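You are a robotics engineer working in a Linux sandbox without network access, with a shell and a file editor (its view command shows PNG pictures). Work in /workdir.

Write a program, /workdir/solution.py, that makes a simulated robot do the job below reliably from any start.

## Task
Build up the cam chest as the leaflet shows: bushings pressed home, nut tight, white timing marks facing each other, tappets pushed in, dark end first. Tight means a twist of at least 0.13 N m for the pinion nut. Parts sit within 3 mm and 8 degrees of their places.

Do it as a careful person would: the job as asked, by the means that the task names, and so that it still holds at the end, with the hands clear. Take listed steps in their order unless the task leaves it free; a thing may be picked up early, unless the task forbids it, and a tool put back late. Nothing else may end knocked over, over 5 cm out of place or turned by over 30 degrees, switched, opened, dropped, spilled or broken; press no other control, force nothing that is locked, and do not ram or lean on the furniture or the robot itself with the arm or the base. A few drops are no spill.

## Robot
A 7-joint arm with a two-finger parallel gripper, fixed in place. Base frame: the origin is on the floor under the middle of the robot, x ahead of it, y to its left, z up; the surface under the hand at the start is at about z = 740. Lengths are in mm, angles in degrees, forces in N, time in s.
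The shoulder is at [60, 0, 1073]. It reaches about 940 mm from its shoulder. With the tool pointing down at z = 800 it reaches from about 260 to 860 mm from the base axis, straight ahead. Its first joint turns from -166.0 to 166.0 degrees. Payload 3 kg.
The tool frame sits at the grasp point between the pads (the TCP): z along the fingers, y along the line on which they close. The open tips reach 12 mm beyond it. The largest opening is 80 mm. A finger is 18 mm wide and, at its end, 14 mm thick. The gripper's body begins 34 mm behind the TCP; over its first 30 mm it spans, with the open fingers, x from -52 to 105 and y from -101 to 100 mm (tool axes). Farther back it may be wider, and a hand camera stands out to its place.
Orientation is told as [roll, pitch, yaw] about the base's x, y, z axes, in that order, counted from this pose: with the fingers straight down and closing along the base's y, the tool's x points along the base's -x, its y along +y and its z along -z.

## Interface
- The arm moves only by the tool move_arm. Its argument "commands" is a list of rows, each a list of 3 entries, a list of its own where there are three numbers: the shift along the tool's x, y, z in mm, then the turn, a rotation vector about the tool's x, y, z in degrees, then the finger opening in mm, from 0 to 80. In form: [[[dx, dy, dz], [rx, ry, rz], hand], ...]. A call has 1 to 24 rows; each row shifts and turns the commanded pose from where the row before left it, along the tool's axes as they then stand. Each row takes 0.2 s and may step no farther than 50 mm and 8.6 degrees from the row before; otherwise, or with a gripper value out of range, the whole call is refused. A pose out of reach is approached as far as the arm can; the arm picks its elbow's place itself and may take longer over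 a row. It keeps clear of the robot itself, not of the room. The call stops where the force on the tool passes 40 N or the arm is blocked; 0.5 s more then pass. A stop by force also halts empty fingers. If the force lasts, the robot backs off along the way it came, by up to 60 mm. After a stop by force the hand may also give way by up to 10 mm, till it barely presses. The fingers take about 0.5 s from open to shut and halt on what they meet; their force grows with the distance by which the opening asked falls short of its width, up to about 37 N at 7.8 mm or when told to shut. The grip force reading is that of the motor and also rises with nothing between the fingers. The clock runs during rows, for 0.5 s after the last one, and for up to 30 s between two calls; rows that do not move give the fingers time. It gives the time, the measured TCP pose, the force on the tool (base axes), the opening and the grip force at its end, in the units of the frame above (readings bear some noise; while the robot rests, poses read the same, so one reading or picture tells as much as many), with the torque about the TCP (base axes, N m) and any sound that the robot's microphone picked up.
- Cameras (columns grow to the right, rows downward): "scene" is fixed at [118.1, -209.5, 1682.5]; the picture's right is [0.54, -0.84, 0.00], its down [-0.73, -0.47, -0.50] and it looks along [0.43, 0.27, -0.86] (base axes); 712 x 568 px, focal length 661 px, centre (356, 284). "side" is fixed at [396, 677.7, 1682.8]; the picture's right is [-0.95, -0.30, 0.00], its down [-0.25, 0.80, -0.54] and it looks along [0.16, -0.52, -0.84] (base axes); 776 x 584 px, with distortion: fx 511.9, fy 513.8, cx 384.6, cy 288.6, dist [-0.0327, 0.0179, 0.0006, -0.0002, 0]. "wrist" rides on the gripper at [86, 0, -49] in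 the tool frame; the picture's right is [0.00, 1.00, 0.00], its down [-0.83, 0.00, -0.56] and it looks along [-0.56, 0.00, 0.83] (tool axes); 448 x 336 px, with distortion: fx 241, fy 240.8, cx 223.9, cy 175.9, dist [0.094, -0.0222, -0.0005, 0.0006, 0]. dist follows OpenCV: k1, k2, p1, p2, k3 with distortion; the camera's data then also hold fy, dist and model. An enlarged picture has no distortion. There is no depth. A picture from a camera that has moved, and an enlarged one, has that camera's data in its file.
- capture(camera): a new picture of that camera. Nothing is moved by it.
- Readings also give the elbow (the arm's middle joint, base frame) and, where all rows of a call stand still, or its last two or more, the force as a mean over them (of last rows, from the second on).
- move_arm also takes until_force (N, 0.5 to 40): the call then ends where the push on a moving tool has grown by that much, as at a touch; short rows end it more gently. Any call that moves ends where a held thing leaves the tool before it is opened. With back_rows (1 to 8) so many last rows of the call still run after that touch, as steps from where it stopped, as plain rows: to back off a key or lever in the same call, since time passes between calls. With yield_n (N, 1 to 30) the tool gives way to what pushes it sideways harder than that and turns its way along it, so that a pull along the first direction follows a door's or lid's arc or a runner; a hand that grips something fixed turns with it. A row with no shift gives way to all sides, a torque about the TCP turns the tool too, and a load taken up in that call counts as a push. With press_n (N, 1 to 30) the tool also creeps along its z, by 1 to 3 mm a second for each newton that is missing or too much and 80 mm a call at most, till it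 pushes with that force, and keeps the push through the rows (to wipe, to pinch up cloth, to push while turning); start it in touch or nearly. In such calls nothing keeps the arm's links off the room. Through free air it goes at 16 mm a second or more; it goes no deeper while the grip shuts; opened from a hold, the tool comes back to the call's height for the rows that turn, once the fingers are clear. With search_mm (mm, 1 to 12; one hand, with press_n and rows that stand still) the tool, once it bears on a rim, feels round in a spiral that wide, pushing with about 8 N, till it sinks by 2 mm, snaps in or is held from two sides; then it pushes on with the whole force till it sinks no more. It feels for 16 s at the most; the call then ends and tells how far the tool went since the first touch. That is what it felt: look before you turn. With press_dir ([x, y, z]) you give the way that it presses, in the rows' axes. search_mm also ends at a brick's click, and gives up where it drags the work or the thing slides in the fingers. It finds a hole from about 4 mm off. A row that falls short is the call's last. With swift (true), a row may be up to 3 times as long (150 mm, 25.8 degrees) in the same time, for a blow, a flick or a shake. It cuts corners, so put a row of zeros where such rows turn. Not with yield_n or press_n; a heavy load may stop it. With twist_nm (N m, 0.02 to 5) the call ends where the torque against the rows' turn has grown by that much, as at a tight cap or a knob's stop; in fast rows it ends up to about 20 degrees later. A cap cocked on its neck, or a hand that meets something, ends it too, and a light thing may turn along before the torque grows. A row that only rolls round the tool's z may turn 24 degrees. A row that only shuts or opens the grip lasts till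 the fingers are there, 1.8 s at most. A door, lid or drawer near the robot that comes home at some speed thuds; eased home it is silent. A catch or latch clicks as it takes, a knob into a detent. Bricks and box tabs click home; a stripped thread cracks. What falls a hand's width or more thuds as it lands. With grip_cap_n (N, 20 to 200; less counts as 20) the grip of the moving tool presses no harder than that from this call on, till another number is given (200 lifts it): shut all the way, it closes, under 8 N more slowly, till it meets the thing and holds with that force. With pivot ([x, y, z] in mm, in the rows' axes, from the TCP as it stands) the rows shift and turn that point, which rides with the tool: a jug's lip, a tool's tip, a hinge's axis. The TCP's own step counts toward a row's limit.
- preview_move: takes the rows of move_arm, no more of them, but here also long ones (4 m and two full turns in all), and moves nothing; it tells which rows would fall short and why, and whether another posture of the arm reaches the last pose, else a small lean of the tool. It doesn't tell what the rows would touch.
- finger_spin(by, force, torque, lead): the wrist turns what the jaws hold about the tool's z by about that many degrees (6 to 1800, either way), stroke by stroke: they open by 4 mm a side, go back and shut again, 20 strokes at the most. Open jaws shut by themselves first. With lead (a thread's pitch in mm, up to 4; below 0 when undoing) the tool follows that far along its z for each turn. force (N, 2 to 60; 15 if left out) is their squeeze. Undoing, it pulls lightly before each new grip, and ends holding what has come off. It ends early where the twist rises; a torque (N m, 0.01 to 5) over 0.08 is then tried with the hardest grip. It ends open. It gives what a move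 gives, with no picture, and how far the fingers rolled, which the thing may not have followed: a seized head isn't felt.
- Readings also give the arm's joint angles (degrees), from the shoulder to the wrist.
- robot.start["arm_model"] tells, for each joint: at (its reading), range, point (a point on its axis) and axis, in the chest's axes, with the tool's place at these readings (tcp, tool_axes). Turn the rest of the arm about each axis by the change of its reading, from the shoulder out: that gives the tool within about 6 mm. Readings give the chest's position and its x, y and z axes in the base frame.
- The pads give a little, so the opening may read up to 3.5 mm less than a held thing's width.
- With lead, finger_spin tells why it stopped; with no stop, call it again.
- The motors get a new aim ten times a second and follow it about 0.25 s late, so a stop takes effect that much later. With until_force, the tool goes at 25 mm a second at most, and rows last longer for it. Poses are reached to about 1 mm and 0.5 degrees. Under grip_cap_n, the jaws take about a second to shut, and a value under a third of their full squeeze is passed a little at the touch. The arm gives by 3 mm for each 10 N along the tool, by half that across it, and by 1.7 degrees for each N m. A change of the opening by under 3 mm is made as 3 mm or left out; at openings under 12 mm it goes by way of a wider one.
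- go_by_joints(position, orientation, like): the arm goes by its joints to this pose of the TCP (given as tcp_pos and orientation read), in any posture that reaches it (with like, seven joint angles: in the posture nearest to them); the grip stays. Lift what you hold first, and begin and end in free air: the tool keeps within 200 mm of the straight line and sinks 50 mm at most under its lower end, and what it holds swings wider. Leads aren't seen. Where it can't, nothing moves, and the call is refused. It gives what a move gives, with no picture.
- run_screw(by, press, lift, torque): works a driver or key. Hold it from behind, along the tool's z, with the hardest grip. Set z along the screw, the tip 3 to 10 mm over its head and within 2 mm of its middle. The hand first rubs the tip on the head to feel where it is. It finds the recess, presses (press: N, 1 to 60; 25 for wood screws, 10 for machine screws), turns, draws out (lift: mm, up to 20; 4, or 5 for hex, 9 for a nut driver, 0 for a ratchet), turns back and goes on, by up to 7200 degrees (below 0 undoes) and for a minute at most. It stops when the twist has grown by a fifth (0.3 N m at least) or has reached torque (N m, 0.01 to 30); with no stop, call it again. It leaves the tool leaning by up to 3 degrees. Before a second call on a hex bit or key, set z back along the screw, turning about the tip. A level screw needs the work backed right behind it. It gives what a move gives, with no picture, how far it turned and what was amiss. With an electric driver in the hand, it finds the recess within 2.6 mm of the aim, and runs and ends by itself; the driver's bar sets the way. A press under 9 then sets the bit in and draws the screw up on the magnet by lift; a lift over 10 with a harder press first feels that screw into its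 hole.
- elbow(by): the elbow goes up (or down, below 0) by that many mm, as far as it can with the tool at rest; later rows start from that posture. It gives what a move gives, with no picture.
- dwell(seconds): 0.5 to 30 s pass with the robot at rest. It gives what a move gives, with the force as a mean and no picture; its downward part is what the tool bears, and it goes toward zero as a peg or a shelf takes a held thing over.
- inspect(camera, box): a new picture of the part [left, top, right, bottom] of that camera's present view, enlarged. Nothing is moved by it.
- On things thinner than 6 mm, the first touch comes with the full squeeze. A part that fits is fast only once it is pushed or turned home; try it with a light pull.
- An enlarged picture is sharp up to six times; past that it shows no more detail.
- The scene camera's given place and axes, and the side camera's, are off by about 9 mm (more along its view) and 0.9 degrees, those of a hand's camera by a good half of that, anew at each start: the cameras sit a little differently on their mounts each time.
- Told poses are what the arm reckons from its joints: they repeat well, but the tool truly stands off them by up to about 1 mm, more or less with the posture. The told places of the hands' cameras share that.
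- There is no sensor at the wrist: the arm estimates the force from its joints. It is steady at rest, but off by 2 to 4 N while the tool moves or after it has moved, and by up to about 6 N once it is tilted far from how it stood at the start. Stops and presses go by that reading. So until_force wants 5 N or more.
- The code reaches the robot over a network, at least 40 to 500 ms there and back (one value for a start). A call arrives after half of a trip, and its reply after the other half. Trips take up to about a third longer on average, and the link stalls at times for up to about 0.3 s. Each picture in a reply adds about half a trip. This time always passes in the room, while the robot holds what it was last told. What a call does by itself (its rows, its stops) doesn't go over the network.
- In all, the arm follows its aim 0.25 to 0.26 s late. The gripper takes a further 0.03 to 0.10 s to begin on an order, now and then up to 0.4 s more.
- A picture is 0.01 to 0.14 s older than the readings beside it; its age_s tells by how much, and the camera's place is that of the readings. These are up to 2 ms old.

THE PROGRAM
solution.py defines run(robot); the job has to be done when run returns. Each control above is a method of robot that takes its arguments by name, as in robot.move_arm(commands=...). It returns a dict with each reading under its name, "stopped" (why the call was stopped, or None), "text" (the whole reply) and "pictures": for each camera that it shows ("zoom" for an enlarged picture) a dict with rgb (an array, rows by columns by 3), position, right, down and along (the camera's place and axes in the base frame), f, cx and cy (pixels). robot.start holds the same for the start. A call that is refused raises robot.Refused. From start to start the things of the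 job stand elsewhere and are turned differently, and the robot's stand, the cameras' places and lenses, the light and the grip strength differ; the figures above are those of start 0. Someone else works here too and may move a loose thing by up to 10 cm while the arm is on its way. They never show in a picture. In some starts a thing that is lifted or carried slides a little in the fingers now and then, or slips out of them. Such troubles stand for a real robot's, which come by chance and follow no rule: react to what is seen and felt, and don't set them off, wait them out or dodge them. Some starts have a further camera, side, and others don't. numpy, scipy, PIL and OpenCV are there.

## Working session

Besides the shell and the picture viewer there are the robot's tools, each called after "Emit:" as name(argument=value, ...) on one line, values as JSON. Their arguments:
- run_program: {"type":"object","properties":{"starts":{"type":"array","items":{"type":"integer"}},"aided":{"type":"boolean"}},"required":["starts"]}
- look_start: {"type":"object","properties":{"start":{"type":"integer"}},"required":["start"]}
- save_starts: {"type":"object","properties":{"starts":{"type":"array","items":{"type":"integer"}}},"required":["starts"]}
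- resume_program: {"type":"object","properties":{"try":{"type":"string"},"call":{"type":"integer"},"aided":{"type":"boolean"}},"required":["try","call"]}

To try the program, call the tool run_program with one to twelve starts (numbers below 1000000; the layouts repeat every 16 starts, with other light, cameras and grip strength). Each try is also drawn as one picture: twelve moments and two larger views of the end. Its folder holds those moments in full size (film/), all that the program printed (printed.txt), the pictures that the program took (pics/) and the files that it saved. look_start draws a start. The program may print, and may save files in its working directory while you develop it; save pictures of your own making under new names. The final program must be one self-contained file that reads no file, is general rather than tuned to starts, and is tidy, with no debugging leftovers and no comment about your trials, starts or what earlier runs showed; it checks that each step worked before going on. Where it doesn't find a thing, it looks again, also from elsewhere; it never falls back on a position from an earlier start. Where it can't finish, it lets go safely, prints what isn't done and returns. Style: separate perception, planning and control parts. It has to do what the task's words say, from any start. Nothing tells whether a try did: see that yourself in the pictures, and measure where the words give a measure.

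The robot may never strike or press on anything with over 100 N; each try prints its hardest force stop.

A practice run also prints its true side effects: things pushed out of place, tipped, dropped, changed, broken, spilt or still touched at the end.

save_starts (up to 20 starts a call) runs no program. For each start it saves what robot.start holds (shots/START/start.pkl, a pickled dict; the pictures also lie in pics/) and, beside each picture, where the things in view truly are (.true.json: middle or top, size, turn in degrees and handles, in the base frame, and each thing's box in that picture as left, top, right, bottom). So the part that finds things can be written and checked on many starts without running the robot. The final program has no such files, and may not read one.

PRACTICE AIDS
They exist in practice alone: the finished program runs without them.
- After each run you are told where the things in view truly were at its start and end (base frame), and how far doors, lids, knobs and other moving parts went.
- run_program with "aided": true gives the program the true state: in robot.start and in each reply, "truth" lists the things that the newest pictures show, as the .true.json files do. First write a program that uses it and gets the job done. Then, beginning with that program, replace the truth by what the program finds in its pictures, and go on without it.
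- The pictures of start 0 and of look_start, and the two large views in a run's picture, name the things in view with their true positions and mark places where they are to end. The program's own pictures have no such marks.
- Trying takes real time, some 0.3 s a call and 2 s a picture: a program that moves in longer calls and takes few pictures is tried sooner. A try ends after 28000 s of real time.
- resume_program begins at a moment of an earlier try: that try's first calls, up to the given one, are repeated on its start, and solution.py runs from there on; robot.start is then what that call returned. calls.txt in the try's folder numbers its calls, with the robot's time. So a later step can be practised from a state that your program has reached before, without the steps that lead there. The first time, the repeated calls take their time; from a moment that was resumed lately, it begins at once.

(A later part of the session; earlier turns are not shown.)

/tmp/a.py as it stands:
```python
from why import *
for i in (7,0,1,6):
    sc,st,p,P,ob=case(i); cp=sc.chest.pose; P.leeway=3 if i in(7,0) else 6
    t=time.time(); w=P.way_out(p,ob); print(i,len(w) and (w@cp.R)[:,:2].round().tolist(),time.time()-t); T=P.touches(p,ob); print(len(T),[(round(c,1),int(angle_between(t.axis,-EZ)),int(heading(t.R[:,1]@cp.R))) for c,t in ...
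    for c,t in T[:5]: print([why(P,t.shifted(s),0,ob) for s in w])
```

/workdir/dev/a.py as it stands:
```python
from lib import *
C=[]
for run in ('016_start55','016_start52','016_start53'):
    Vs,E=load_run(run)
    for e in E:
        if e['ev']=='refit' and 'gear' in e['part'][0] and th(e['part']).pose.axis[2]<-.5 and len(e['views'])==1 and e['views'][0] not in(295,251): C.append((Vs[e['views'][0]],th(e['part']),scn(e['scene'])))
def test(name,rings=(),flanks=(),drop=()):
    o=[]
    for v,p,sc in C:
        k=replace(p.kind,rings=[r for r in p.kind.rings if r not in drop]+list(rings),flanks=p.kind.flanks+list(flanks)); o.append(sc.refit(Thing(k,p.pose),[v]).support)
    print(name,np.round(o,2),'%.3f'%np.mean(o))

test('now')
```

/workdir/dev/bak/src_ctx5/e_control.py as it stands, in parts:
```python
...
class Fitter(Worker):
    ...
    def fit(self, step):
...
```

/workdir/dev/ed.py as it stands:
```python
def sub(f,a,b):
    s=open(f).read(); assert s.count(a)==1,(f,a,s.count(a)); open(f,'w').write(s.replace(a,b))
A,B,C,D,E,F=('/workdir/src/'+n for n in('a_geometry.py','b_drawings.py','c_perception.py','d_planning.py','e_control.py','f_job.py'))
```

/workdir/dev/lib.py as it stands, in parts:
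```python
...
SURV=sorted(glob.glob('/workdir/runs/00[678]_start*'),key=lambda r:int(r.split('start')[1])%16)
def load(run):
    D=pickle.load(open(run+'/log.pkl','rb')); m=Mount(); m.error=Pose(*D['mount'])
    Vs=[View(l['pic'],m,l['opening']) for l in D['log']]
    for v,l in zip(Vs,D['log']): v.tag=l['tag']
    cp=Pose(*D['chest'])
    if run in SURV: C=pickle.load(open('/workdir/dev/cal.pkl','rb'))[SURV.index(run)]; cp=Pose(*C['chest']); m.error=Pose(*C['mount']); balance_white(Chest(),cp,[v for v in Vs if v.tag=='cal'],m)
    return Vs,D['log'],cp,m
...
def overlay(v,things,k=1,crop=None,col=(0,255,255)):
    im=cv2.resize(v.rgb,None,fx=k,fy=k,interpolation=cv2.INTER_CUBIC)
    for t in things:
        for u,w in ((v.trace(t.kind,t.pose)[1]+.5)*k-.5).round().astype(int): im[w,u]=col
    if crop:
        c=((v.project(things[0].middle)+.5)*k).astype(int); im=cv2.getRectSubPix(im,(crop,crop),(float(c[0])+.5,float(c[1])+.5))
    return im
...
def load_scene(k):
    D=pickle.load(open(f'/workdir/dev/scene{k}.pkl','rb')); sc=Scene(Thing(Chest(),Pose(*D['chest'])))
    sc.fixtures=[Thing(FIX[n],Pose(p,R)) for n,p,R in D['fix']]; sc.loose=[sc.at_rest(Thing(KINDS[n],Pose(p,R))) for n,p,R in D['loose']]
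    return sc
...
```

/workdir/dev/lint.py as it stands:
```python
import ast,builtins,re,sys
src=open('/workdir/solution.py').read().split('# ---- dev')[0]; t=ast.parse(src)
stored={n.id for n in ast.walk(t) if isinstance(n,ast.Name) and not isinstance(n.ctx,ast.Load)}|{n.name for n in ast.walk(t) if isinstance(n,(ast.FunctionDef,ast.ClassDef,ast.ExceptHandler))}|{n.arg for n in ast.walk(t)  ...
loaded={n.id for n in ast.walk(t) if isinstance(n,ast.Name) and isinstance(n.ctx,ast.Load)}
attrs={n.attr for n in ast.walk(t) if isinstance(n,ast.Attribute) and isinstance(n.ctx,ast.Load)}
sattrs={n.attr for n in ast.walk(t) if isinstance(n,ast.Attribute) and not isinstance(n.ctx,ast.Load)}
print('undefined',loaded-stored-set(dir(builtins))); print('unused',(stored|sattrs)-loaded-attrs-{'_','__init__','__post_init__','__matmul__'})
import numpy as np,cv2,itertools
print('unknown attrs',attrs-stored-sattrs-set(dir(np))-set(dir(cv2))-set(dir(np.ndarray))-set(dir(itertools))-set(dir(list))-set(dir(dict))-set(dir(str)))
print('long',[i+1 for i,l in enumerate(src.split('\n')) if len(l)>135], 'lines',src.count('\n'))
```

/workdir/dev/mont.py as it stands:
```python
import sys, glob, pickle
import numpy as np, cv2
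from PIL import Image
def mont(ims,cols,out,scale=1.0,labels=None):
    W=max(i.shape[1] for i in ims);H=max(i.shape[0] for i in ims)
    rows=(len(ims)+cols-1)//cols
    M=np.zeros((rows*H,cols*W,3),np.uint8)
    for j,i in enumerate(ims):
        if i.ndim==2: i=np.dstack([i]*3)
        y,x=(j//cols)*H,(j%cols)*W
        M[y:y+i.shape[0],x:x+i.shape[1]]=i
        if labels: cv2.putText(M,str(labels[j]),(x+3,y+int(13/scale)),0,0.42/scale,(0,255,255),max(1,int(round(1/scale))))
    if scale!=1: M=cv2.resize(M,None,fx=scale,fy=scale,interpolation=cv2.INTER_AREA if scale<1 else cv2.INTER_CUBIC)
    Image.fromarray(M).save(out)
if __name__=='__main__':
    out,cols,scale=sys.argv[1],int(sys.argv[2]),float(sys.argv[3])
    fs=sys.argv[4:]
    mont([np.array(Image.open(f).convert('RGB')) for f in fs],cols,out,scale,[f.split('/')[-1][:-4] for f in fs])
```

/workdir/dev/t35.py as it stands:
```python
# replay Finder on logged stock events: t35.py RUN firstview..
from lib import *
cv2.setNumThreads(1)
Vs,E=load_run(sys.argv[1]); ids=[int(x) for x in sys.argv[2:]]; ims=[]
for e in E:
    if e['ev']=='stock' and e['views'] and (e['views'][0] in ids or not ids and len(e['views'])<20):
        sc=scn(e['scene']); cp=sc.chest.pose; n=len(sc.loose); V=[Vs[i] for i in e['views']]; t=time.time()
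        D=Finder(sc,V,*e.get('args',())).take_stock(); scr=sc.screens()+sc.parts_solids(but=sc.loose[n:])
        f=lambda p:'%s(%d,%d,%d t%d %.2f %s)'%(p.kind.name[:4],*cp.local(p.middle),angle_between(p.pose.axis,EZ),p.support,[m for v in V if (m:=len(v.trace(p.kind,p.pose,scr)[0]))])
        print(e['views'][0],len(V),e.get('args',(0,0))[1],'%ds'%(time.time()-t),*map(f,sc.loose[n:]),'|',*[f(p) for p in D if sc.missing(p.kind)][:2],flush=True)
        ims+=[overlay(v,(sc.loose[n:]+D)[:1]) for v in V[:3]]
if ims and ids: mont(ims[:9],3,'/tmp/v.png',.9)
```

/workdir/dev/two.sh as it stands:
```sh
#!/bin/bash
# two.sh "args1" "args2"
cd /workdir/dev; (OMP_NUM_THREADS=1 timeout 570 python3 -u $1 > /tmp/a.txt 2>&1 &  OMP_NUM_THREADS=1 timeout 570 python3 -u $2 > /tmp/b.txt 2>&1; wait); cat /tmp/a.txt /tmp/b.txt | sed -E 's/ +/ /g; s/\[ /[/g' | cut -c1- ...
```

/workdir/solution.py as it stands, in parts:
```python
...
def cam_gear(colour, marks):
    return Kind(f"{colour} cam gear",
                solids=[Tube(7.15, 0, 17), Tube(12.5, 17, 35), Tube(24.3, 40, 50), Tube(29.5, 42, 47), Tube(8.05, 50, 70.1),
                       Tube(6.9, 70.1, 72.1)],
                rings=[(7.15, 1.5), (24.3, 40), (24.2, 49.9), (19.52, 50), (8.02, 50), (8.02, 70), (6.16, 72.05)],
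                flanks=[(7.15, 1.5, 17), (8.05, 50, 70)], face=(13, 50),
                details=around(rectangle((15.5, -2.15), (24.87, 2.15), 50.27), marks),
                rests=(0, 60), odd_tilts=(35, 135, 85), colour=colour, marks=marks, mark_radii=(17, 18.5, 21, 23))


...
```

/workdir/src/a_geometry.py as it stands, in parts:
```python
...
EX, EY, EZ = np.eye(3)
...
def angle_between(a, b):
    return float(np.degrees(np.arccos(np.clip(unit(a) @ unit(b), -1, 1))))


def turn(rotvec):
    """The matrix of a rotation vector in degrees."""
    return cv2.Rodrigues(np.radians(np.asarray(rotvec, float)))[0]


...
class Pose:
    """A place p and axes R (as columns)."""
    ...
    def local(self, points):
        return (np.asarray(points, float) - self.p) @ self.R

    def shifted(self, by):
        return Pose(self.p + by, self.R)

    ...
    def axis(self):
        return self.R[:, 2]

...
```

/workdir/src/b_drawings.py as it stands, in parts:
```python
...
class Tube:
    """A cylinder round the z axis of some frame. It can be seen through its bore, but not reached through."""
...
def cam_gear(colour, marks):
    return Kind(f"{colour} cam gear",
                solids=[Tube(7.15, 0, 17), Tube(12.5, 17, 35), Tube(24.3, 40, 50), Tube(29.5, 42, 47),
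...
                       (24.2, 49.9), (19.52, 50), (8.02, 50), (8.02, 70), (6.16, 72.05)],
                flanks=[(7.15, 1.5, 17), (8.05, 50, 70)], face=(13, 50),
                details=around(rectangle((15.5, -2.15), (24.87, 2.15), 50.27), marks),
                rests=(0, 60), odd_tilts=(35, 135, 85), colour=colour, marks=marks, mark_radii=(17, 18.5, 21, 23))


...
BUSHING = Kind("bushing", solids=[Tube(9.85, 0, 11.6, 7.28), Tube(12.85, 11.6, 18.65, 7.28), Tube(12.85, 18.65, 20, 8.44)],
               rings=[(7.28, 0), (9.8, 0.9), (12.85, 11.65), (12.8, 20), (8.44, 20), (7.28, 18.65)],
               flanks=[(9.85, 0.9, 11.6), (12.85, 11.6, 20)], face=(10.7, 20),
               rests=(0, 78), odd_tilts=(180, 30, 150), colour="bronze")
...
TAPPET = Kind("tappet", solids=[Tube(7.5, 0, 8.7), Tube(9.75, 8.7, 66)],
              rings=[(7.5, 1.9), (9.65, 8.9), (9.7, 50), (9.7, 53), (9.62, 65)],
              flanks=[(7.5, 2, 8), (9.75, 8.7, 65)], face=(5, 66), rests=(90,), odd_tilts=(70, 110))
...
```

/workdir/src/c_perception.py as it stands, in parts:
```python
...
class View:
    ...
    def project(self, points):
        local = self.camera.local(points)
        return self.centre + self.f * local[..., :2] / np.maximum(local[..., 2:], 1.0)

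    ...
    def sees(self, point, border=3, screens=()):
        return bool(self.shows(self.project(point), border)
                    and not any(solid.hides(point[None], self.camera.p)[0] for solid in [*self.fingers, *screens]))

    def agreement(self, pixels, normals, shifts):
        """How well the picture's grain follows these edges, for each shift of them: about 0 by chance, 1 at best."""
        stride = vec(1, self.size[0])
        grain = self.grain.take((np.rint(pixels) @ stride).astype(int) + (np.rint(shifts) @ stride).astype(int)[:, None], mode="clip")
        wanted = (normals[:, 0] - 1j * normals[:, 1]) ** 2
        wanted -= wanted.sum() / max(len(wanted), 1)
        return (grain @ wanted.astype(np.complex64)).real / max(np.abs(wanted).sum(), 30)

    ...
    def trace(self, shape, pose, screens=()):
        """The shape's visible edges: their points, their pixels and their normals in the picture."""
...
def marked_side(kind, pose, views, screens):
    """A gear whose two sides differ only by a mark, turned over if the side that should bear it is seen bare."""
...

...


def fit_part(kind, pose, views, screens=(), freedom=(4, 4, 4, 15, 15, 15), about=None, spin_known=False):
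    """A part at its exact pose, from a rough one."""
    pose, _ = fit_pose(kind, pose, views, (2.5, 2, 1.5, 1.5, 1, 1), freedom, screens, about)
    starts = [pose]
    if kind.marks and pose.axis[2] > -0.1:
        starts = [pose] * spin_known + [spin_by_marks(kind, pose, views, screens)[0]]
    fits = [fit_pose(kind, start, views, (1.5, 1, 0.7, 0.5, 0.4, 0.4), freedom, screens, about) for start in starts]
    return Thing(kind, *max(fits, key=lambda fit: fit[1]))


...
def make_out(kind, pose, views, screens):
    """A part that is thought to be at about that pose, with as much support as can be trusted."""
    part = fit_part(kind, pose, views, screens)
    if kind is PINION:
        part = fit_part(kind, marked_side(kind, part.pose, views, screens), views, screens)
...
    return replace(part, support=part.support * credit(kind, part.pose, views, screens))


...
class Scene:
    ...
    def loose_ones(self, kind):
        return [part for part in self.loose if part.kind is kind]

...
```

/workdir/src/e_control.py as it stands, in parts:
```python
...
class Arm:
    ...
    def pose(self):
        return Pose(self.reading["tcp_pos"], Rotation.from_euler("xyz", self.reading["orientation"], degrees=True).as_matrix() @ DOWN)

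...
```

```bash
cd /workdir/dev; cat > e.py <<'E'
from ed import *
sub(B,'''                solids=[Tube(7.15, 0, 17), Tube(12.5, 17, 35), Tube(24.3, 40, 50), Tube(29.5, 42, 47), Tube(8.05, 50, 70.1),
                       Tube(6.9, 70.1, 72.1)],
                rings=[(7.15, 1.5), (24.3, 40), (24.2, 49.9), (19.52, 50), (8.02, 50), (8.02, 70), (6.16, 72.05)],
''','''                solids=[Tube(7.15, 0, 17), Tube(12.5, 17, 35), Tube(24.3, 40, 50), Tube(29.5, 42, 47),
                        Tube(8.05, 50, 70.1), Tube(6.9, 70.1, 72.1)],
                rings=[(5.4, 0), (7.15, 1.5), (10.75, 17.1), (24.2, 40.1),
                       (24.2, 49.9), (19.52, 50), (8.02, 50), (8.02, 70), (6.16, 72.05)],
''')
sub(C,'''def fit_part(kind, pose,''','''def placed_along(kind, pose, views):
    """A long part, which is easily misplaced along its axis or end for end, where the views agree best with it."""
    options = []
    for way in (pose, pose @ Pose(kind.length * EZ, turn(180 * EX))):
        traces = [(view, *view.trace(kind, way)) for view in views]
        for shift in np.outer(np.arange(-45, 45, 0.7), way.axis):
            score = sum(view.agreement(view.project(points + shift), normals, np.zeros((1, 2)))[0]
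                        for view, points, _, normals in traces)
            options.append((score, way.shifted(shift)))
    return max(options, key=lambda option: option[0])[1]


def fit_part(kind, pose,''')
sub(C,'''        part = fit_part(kind, marked_side(kind, part.pose, views, screens), views, screens)
''','''        part = fit_part(kind, marked_side(kind, part.pose, views, screens), views, screens)
    if kind is TAPPET:
        part = max(part, fit_part(kind, placed_along(kind, part.pose, views), views, screens), key=lambda fit: fit.support)
''')
E
python3 e.py; python3 - <<'E'
s=open('a.py').read(); s=s[:s.index("F=[(v,")]+"test('now')\n"; open('a.py','w').write(s)
E
OMP_NUM_THREADS=1 timeout 500 python3 a.py; grep -h "stock" ../runs/016_start56/out.txt | grep tapp | head -12 | cut -c1-150;  grep -h "stock" ../runs/016_start58/out.txt | grep tapp | cut -c1-150
```

```text
now [0.41 0.44 0.49 0.39 0.49 0.29 0.44 0.47 0.52 0.51 0.49 0.42 0.5 ] 0.451
  stock [292] 12 r0 17s | doubt tapp(-142,-72,9 t89 0.28)
  stock [304] 3 r0 1s tapp(-109,-57,9 t89 0.65) | doubt
  stock [322] 12 r0 11s | doubt tapp(-182,38,9 t90 0.29) tapp(-18,-251,17 t111 0.27) tapp(-20,-267,20 t69 0.27) tapp(-18,-262,19 t107 0.25)
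  stock [334] 3 r0 1s tapp(-188,74,9 t89 0.62) | doubt
  stock [349] 3 r0 5s | doubt tapp(-148,-33,6 t89 0.36) tapp(-147,-33,7 t88 0.36) tapp(-111,-60,9 t89 0.34) tapp(-121,-53,7 t95 0.23)
  stock [352] 3 r0 4s | doubt tapp(-147,-35,8 t89 0.28) tapp(-147,-35,8 t89 0.28) tapp(-147,-35,8 t89 0.28) tapp(-123,-51,8 t89 0.27)
  stock [355] 3 r0 2s tapp(-117,-56,9 t90 0.61) | doubt
  stock [358] 12 r0 22s | doubt tapp(-194,253,24 t112 0.28) tapp(-498,-193,18 t70 0.26) tapp(-20,-312,18 t72 0.25) tapp(40,-188,11 t79 0.24)
  stock [370] 3 r0 4s | doubt tapp(-224,280,9 t89 0.24)
  stock [373] 3 r0 5s | doubt tapp(-569,-132,17 t116 0.21)
  stock [376] 3 r80 20s | doubt tapp(-11,50,110 t74 0.22)
  stock [382] 3 r80 21s | doubt tapp(-20,-220,20 t109 0.23) tapp(23,-235,12 t95 0.22)
  stock [255] 12 r0 8s tapp(-242,87,10 t90 0.45) | doubt
  stock [275] 3 r0 2s tapp(-171,218,9 t89 0.61) | doubt
```

```bash
cd /workdir/dev; ./two.sh "t35.py 016_start58 252 255" "t35.py 016_start56 289 292 319 322 349 352 358" 220; sleep 1; OMP_NUM_THREADS=1 timeout 200 python3 t35.py 016_start56 289 370 | cut -c1-200
```

```text
252 3 0 8s | tapp(-83,-142,30 t99 0.22 [57, 82, 68])
252 3 80 29s |
255 12 0 9s tapp(-242,87,10 t89 0.45 [180, 180, 113, 173, 90]) |
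289 3 0 8s |
289 3 80 27s |
292 12 0 9s tapp(-109,-57,9 t90 0.56 [131, 185, 170]) |
319 3 0 4s |
319 3 80 24s |
322 12 0 7s tapp(-188,74,9 t90 0.57 [108, 177, 187, 184]) |
349 3 0 7s tapp(-117,-56,9 t90 0.60 [184, 154, 123]) |
352 3 0 4s tapp(-117,-56,9 t90 0.62 [182, 180, 183]) |
349 3 80 27s |
358 12 0 25s | tapp(-194,253,24 t112 0.28 [190, 120]) tapp(-495,-193,19 t70 0.27 [80])
358 12 160 135s | tapp(39,-189,11 t62 0.23 [178, 110, 93, 94, 173]) tapp(26,-207,18 t88 0.21 [93, 177, 28, 180, 162, 112])
289 3 0 7s |
289 3 80 25s |
370 3 0 2s tapp(-216,282,9 t90 0.58 [188, 183, 183]) |
```

View /tmp/v.png

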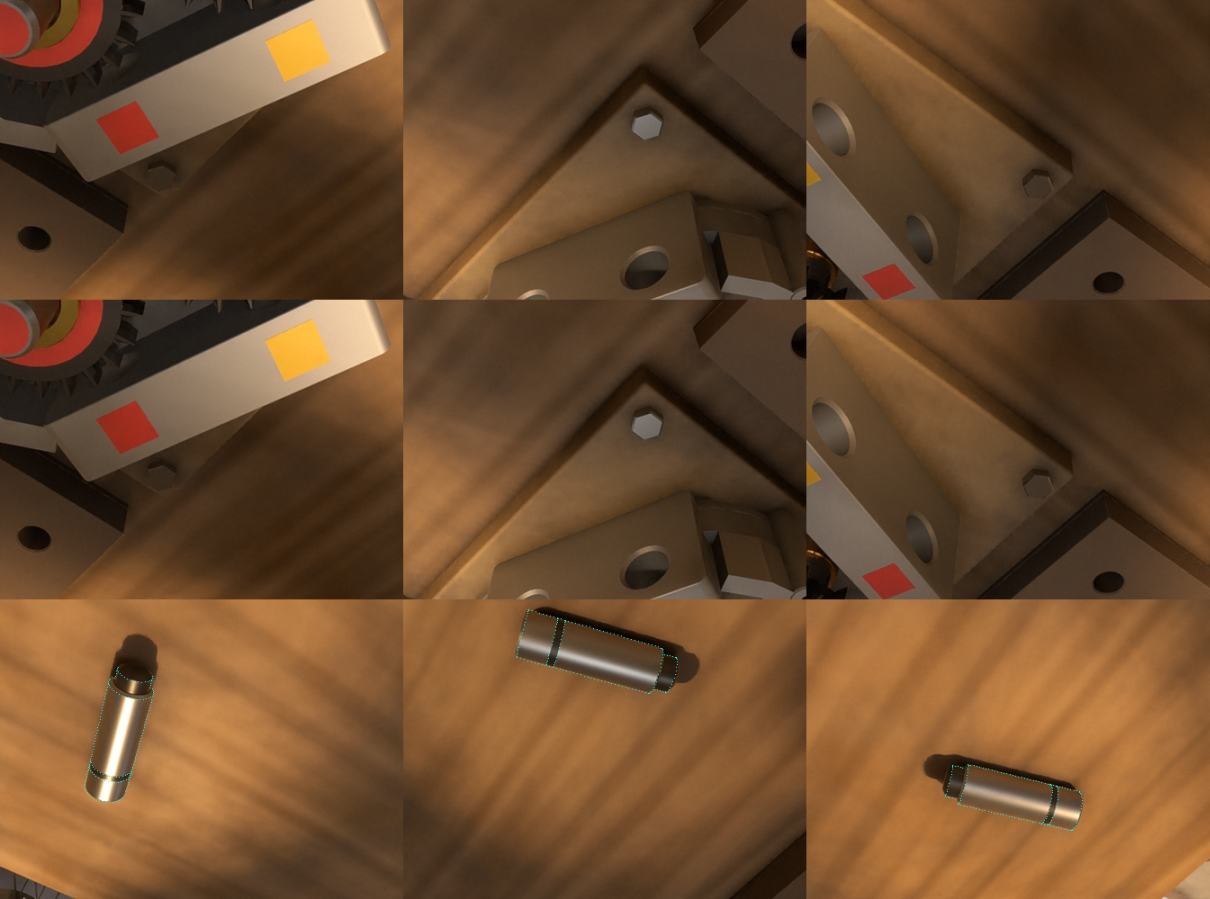

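```bash
cd /workdir/dev; ./two.sh "t17.py 0 1 2 3 4 5 6 7" "t17.py 8 9 10 11 12 13 14 15" 150 | tr '\n' ';'; echo; KIND=pinion ./two.sh "t30.py 0 250" "t30.py 250 500"; cd ..; awk 'length>120' src/*.py | wc -l; python3 dev/lint.py | tail
```

```text
 0 blue bushing gree[100. 302.] t0[t0 y-171 lean0 bite9.5 -> t0 y0 [-170. 410.] t0] bush[234. 395.] t0[t39 y-155 lean40 bite4.0 -> t39 y-89 [-170. -11;L 0 moves 22 cpu 45;L 1 moves 20 cpu 18; 2 blue bushing bush[156. 398.] t0[t9 y-142 lean10 bite9.0 -> t9 y120 [-170. 410.] t0] bush[-170. 410.] t0[t0 y-3 lean0 bite4.0 -> t0 y23 ] 9.9s;L 2 moves 21 cpu 27;L 3 moves 20 cpu 20;L 4 moves 20 cpu 21; 5 blue bushing bush[234. 429.] t0[t10 y-155 lean10 bite9.0 -> t10 y0 [-150. 390.] t0] bush[-150. 390.] t0[t0 y-1 lean0 bite4.0 -> t0 y23 ] 11.9s; 5 red tappet tapp[-45. -206.] t90[t9 y0 lean90 bite8.0 -> t0 y-22 ] 0.1s;L 5 moves 21 cpu 29; 6 red tappet tapp[-45. -206.] t89[t10 y0 lean90 bite8.0 -> t0 y-22 ] 0.1s;L 6 moves 20 cpu 18; 7 blue tappet tapp[-120. -111.] t90[t10 y-32 lean90 bite8.0 -> t0 y22 ] 0.1s;L 7 moves 21 cpu 26; 8 green bushing bush[187. 398.] t0[t4 y-155 lean5 bite9.0 -> t4 y59 [-190. 370.] t0] bush[-190. 370.] t0[t0 y55 lean0 bite4.0 -> t0 y10 ] 13.8s; 8 red tappet tapp[-45. -206.] t89[t9 y0 lean90 bite8.0 -> t0 y-22 ] 0.1s;L 8 moves 22 cpu 36; 9 red tappet tapp[-38. -227.] t90[t10 y-1 lean90 bite8.0 -> t0 y-22 ] 0.2s; 9 green tappet tapp[-37. -181.] t90[t20 y-1 lean90 bite8.0 -> t0 y22 ] 0.1s;L 9 moves 20 cpu 21;L 10 moves 19 cpu 15; 11 worm ENDworm[130. -151.] t90[t0 y155 lean4 bite2.0 -> t0 y-29 [-162. 423.] t90] worm[-170. 410.] t90[t30 y-119 lean60 bite6.0 -> t53 y150 [-171. 4;L 11 moves 23 cpu 27; 12 red tappet tapp[-62. -176.] t90[t9 y0 lean90 bite8.0 -> t0 y-22 ] 0.1s;L 12 moves 20 cpu 20; 13 blue bushing bush[211.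 153.] t0[t9 y-44 lean-10 bite9.0 -> t9 y0 [-130. -330.] t0] bush[-130. -330.] t0[t0 y2 lean0 bite4.0 -> t0 y28 ] 8.2s; 13 red tappet tapp[-37. -210.] t89[t9 y0 lean90 bite5.5 -> t0 y-22 ] 0.1s;L 13 moves 22 cpu 27;L 14 moves 21 cpu 18; 15 blue bushing bush[131. 422.] t180[t24 y-49 lean155 bite0.5 -> t50 y150 [-178. 295.] t104] bush[-170. 290.] t78[t27 y-29 lean-50 bite9.0 -> t32 y60;L 15 moves 22 cpu 35;
{'pinion': '8/8'}
339 L0 pinion [39 -9 45] t180 h98 r562 M180.0 M90 M0 fit 26s
{'pinion': '15/15'}
80
undefined set()
unused {None, 'run'}
unknown attrs {'as_euler', 'maximum_filter', 'default_rng', 'inspect', 'as_matrix', 'normal', 'from_matrix', 'uniform', 'gaussian_filter1d', 'from_euler', 'Refused', 'as_rotvec', 'eigvals'}
long [1080, 1209, 1373, 1405, 1431, 1468, 1539] lines 2182
```

```bash
cd /workdir/dev; grep -h "plan bush" ../runs/013_start15/out.txt ../runs/016_start63/out.txt | cut -c1-140 | head -12; cat > a.py <<'E'
from lib import *
Vs,L,cp,m=load(SURV[15]); S=[v for v in Vs if v.tag=='survey']; sc=load_scene(15)
ps=[p for p in sc.loose_ones(BUSHING)]
for p in ps: print(cp.local(p.middle).round(1),round(angle_between(p.pose.axis,EZ)))
for t in json.load(open(glob.glob('/workdir/shots/15/pics/*scene.true.json')[0])):
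    if isinstance(t,dict) and 'bush' in str(t.get('name','')): print(str(t)[:200])
p=[p for p in ps if p.pose.axis[2]<0][0]
mont([overlay(v,[p],4,300) for v in S if v.sees(p.middle,10)][:8],4,'/tmp/v.png',.9)
E
OMP_NUM_THREADS=1 timeout 500 python3 a.py
```

```text
  plan bush(-193,163,9 t0 0.55) 1s ('bushing', 'picktilt 0', 'lean 0', 'bite 4.0', 'final')
  plan bush(-114,215,9 t0 0.59) 1s ('bushing', 'picktilt 0', 'lean 0', 'bite 4.0', 'final')
  plan bush(0,379,17 t0 0.59) 1s ('bushing', 'picktilt 0', 'lean 0', 'bite 4.0', 'final')
  plan bush(0,380,18 t0 0.63) 1s ('bushing', 'picktilt 0', 'lean 0', 'bite 4.0', 'final')
  plan bush(130,422,9 t0 0.41) 1s ('bushing', 'picktilt 0', 'lean 0', 'bite 4.0', 'final')
  plan bush(130,422,9 t180 0.59) 6s ('bushing', 'picktilt 24', 'lean 155', 'bite 0.5', ('stage', array([-198.,  295.,   18.]), 78))
  plan bush(-198,289,12 t74 0.54) 3s ('bushing', 'picktilt 14', 'lean 60', 'bite 9.0', ('stage', array([-192.,  291.,    2.]), 0))
  plan bush(-211,318,12 t74 0.52) 3s ('bushing', 'picktilt 24', 'lean -50', 'bite 9.0', ('stage', array([-188.,  287.,    4.]), 0))
  plan bush(-188,288,10 t0 0.65) 1s ('bushing', 'picktilt 0', 'lean 0', 'bite 4.0', 'final')
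  plan bush(-120,226,10 t0 0.62) 1s ('bushing', 'picktilt 0', 'lean 0', 'bite 4.0', 'final')
  plan bush(-123,225,9 t0 0.63) 1s ('bushing', 'picktilt 0', 'lean 0', 'bite 4.0', 'final')
  plan bush(-193,163,10 t0 0.62) 2s lee6 ('bushing', 'picktilt 0', 'lean 0', 'bite 4.0', 'final')
[-114.2  215.8   10. ] 0
[ -0.2 379.7  17.8] 0
[-193.4  163.9   10. ] 0
[130.6 422.   10. ] 180
```

View /tmp/v.png

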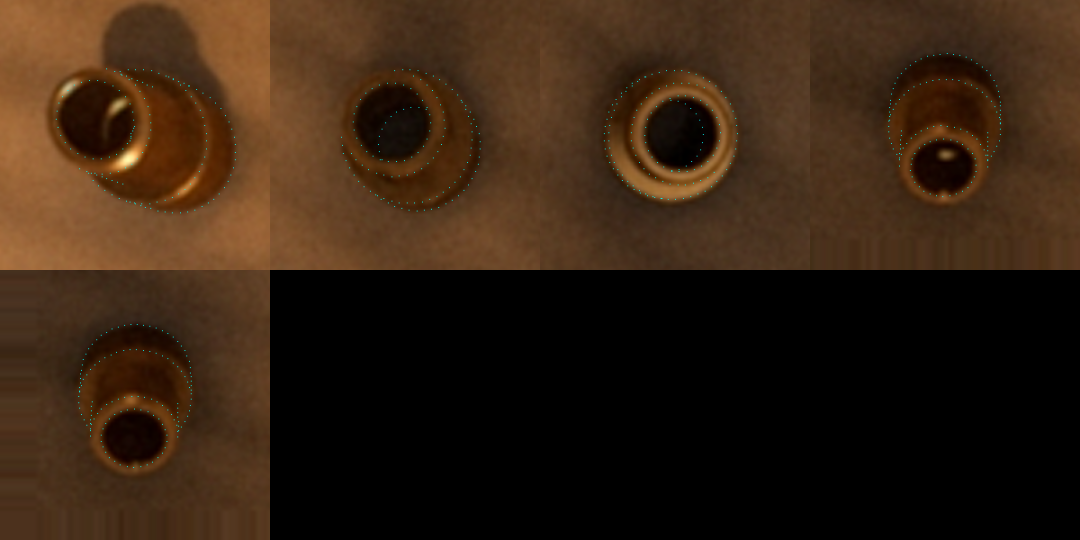

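```bash
cd /workdir/dev; cat > e.py <<'E'
from ed import *
sub(C,'''    """A long part, which is easily misplaced along its axis or end for end, where the views agree best with it."""
''','''    """A part that is easily misplaced along its axis or end for end, where the views agree best with it."""
''')
sub(C,'np.arange(-45, 45, 0.7), way.axis','0.7 * np.arange(-kind.length, kind.length), way.axis')
sub(C,'''    if kind is TAPPET:
        part = max(part, fit_part(kind, placed_along(kind, part.pose, views), views, screens), key=lambda fit: fit.support)
''','''    elif kind in (BUSHING, TAPPET):
        rival = fit_part(kind, placed_along(kind, part.pose, views), views, screens)
        part = max(part, rival, key=lambda fit: fit.support)
''')
E
python3 e.py; cd ../src; for f in *.py; do awk -v f=${f:0:1} 'length>120{print f NR": "$0}' $f; done
```

```text
b174:     A part that is fitted and timed has the chest's x and y axes. Rests: the tilts with which it can be put down, the best
b204:                 lines += [stroke(foot + low * EZ, foot + high * EZ) for foot in radius * level(heading(eye) + vec(aside, -aside))]
b244:         """The part itself and, if its ends are alike, the same part counted from its other end; the more upright first."""
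b265: BUSHING = Kind("bushing", solids=[Tube(9.85, 0, 11.6, 7.28), Tube(12.85, 11.6, 18.65, 7.28), Tube(12.85, 18.65, 20, 8.44)],
b291:     """Something that stands on the bench and must be left alone. Its outlines are level; its slots hold parts of one kind."""
b303:     solids = [Box((*-corner, 0), (*corner, height)), *rests] + [Tube(r, 0, top, frame=Pose((0, y, 0))) for y, r, top in pegs]
b305:     return Fixture(name, solids, [plate, *outlines], [ring(vec(0, y, top), r, spacing=0.7) for y, r, top in pegs], **load)
b318:     tray("tappet tray", (70, 190, 7.8), rests=[Box((x - 4, y - 9, 0), (x + 4, y + 9, 22)) for x in (-20, 20) for y in ROW],
c88:         grain = self.grain.take((np.rint(pixels) @ stride).astype(int) + (np.rint(shifts) @ stride).astype(int)[:, None], mode="clip")
c95:         return cv2.remap(self.smooth, pixels.astype(np.float32), None, cv2.INTER_LINEAR, borderMode=cv2.BORDER_REPLICATE)
c122:         return offsets[best + 2] + 0.5 * step * np.clip((a - c) / np.minimum(a - 2 * b + c, -1e-6), -1, 1), weights[rows, best]
c142:     """Moves a shape onto the edges in the views. Freedom: how far it may shift and turn in each axis of the frame `about`.
c144:     Gives the pose and its support: the share of the edges that the pictures bear out, in the direction where it is least.
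c161:     shares = np.linalg.solve(directions.T @ directions + np.eye(3), directions.T * weights @ directions + weights.mean() * np.eye(3))
c206:     "red": ((-16, 16), (0.4, 1)), "yellow": ((38, 64), (0.45, 1)), "green": ((80, 165), (0.22, 1)), "blue": ((195, 255), (0.3, 1)),
c220:     _, _, stats, middles = cv2.connectedComponentsWithStats(colour_mask(view.smooth / view.mount.white, name).astype(np.uint8))
c262:         seen = cv2.erode(cv2.warpPerspective(view.clear_of(view.fingers).astype(np.uint8), to_picture, size, flags=flags), None)
c315:     real, imaginary, size = cv2.split(cv2.GaussianBlur(np.dstack([grain.real, grain.imag, np.abs(grain)]), (0, 0), 7 * scale))
c334:         hidden = np.any([solid.hides(pose @ spots, eye) for solid in [*Thing(kind, pose).solids, *view.fingers, *screens]], 0)
c378:     """A held part's pose in the tool's frame, as a view shows it. It may have slid along the pads or turned between them.
c380:     One view tells little of the distance along its line of sight, so any but an upright slide counts only where it is plain.
c388:         starts = [held.turned(turn(pitch * pads.R[:, 1]), pads.p).shifted(pads.R @ (aside, 0, up)) for aside, up, pitch in starts]
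c389:         fits = [fit_pose(kind, start, [view], (2.5, 2, 1.5, 1, 1, 0.7, 0.5, 0.4), (slide, 0.15, 3, 0.5, 6, 2), screens, pads)
c445:     """Whether the part's face has the right colour in half of the views. Tipped metal mirrors the bench and always passes."""
c459:     """How far a fit's support can be trusted: fully only if more than one view shows much of the part, in its colour."""
c478:     colours = np.vstack([view.sample(view.project(spots)[None])[0][[view.sees(spot) for spot in spots]] for view in views])
c555:         self.loose = [part for part in self.loose if len(near := self.showing(part, views)) < 2 or self.still_there(part, near)]
c560:         seen = max((fit_part(kind, home @ Pose(out * EZ, yawed(spin)), views, screens, (0.2, 0.2, 3, 0.5, 0.5, 6), home, True)
c569:             self.fixtures.append(find_fixture(fixture, views, frame, self.LOW, self.HIGH, range(0, 180, 3), self.fixtures))
c571:                 part = fit_part(fixture.load, pose, [view for view in views if view.sees(pose.p)], freedom=(3, 3, 2, 3, 3, 3))
c577:     """Looks in a set of views for the parts that a scene is missing: at the busy spots, and everywhere round a place."""
c583:         self.hints = [(view, pixel) for view in views if place is not None for pixel in spots_round(view, place, radius)]
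c596:                     for spot in colour_spots(view, kind.colour, self.scene.bench + 45, 150, 3500) if view.sees(spot, 0, self.scene.cards())]
c608:             if len(parts) < 12 and len(earlier) < 3 and max(earlier, default=0) < 0.48 and not self.is_known(Thing(kind, pose)):
c609:                 parts.append(make_out(kind, pose, [view for view in self.views if view.sees(middle, 5, self.screens)], screens))
c613:         return any(known.kind is part.kind and norm(known.middle - part.middle) < 6 for known in self.scene.loose + self.scene.fitted)
c619:         return not self.is_known(part) and all(solid.distance(part.middle) > min(2, part.kind.length - 4) for solid in solids)
d12:     can be fitted. Sides: the headings that it offers, if not all. Slack: the tilt from which it rights itself when put down.
d57:     NUT: [Grip(5.5, 16.6, (3.7, 2.5, 1), sides=tuple(range(0, 360, 15)), slack=20), Grip(5.5, 10.5, (5, 2), slack=15, endwise=True)],
d68:     """Take a part with the tool at some pose, and let go of it at the target: in its place, or on the bench with some tilt."""
d101:     """Press on a part with the shut fingertips, with the tool at some pose, and slide it along a way, given as shifts from its place."""
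d165:                 for yaw, pitch, distance in ((0, 30, 300), (-80, 0, 240), (0, 0, 200), (90, 0, 240), (170, 0, 220), (160, 28, 300))]
d170:         for far, places in ((True, (0, 170, 320, 460)), (False, (490, 340, 170, 0, -170, -340, -490)), (True, (-460, -320, -170))):
d184:         obstacles, screens = Obstacles(self.scene.solids()), [solid for solid in self.scene.screens() if solid.distance(place) > 5]
d187:         stations = [station for _, station in cheapest((self.cost(station, 80, obstacles), station) for station in stations)
d191:             station = max(stations, key=lambda s: min([45] + [angle_between(s.R @ TOLD_CAMERA.axis, sight) for sight in sights]))
d204:         """Whether the leaflet, which overhangs the bench, leaves room to go straight up from a pose to the posture above it."""
d208:         return (all((cards.gaps(tool.towards(top, share) @ BODY_POINTS) > 8 + 6 * share).all() for share in (1, 0.75, 0.5, 0.25))
d255:                 options = cheapest((self.pick_cost(move, obstacles) + 1.5 * rank + abs(lean) / 60, move) for move in moves)
d260:         """The goal of a step that a part in this hold is best brought to, or as little short of it as need be. None if there is none."""
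d271:         spots, inland = self.scene.chest.pose @ grid, np.minimum(grid[:, :2] - Scene.LOW, Scene.HIGH - grid[:, :2]).min(1)
d286:         options = {next(((pitch, miss) for pitch, miss in zip(pitches, misses) if miss <= 0.6 + share * grip.slack), None)
d292:             found.append((self.cost(target @ hold.inverse(), grip.opening, obstacles) + miss / 12, replace(move, target=target, tilt=tilt)))
d299:         return next((shift.target for tilt in move.part.kind.tilts for _, shift in self.put_downs(move, tilt, spots, obstacles)),
d303:         """A clear pose at a place with the fingers straight down, turned as much like that pose of the tool as can be."""
d305:         poses = [Pose(place, yawed(yaw) @ swing(tool.axis, -EZ) @ tool.R) for yaw in sorted(range(-180, 180, 20), key=abs)]
d318:         """The shortest way on which a part can slide to where it is easily gripped, as shifts from its place. None if there is none."""
d337:         The hand's tilt, its yaw and the spot on which its lowest corner bears are drawn by lot and then varied for the better.
d348:             costs = list(itertools.takewhile(np.isfinite, (self.cost(tool.shifted(shift), 0, obstacles) for shift in way)))
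d355:             options = cheapest([*options, rated(options[count % min(4, len(options))][1] + lot.normal(0, (0.07, 0.07, 0.03, 0.2, 0.2)))])
d360:         leans, spots = (90, -90) if grip.endwise else range(-180, 180, 15 if grip.skew else 5), self.free_spots(obstacles)
d363:             options = ([(cost + more, shift) for more, shift in self.put_downs(move, tilt, spots, obstacles)] for cost, move in picks)
d380:             for move in (move for grip in grips for move in itertools.islice(self.shifts(thing, grip, kind.rests[-1:], obstacles), 8)):
d412:         """The next move for a step, or None. As a last resort the hand passes closer to things and failed picks are tried again."""
d426:             if (obstacles.gaps(hand) < room).any() or hand[:, 2].min() < self.scene.bench + 45 + room or self.arm_gap(joints, obstacles) < 0:
e25:         return Pose(self.reading["tcp_pos"], Rotation.from_euler("xyz", self.reading["orientation"], degrees=True).as_matrix() @ DOWN)
e78:         if not self.call("go_by_joints", pose, position=pose.p.tolist(), orientation=orientation.tolist(), like=joints.tolist()):
e163:     """Carries the camera round the bench and keeps the scene up to date. Its patience lasts for so many looks in vain."""
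e193:         return [view for station in self.planner.survey_stations() if self.reaches(station) for view in self.arm.quarters()]
e204:         stations = (station for station in self.planner.stations_round(place, 280 if wide else 220) if self.reaches(station))
e206:         return [view for _ in itertools.islice(stations, 3) for view in (self.arm.quarters() if wide else [self.arm.view(place, 170)])]
e229:         yield from ((self.look_round(nook), nook, 60) for nook in sorted(on_trays, key=lambda nook: norm(nook - place))[:4])
e245:         return seen if step.is_home(seen) else self.scene.lined_up(part, way, self.look_round(step.home @ (step.kind.length * EZ)))
e249:     """Handles the parts. `move` is the one that it works on, `hold` the part's pose in the tool's frame while it is held,
e259:         """Carries the held part to 25 mm over a pose. Gives how far its leading end has moved in the fingers meanwhile."""
e278:         """Feels for a shim's top with the fingertips. Gives the pose in which they clasp it, but not what it lies on."""
e342:         self.hold = sight_in_hand(self.held.kind, before, self.move.grip.point, view, self.scene.screens() + self.scene.parts_solids())
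e389:                 if self.arm.feel(mouth @ self.hold.inverse(), 5, 10) > 5 and self.arm.feel(mouth @ self.hold.inverse()) > 5:
f12:     """Whether a step's part is home. One that is only part of the way in is driven on, or else counted as loose again."""
```

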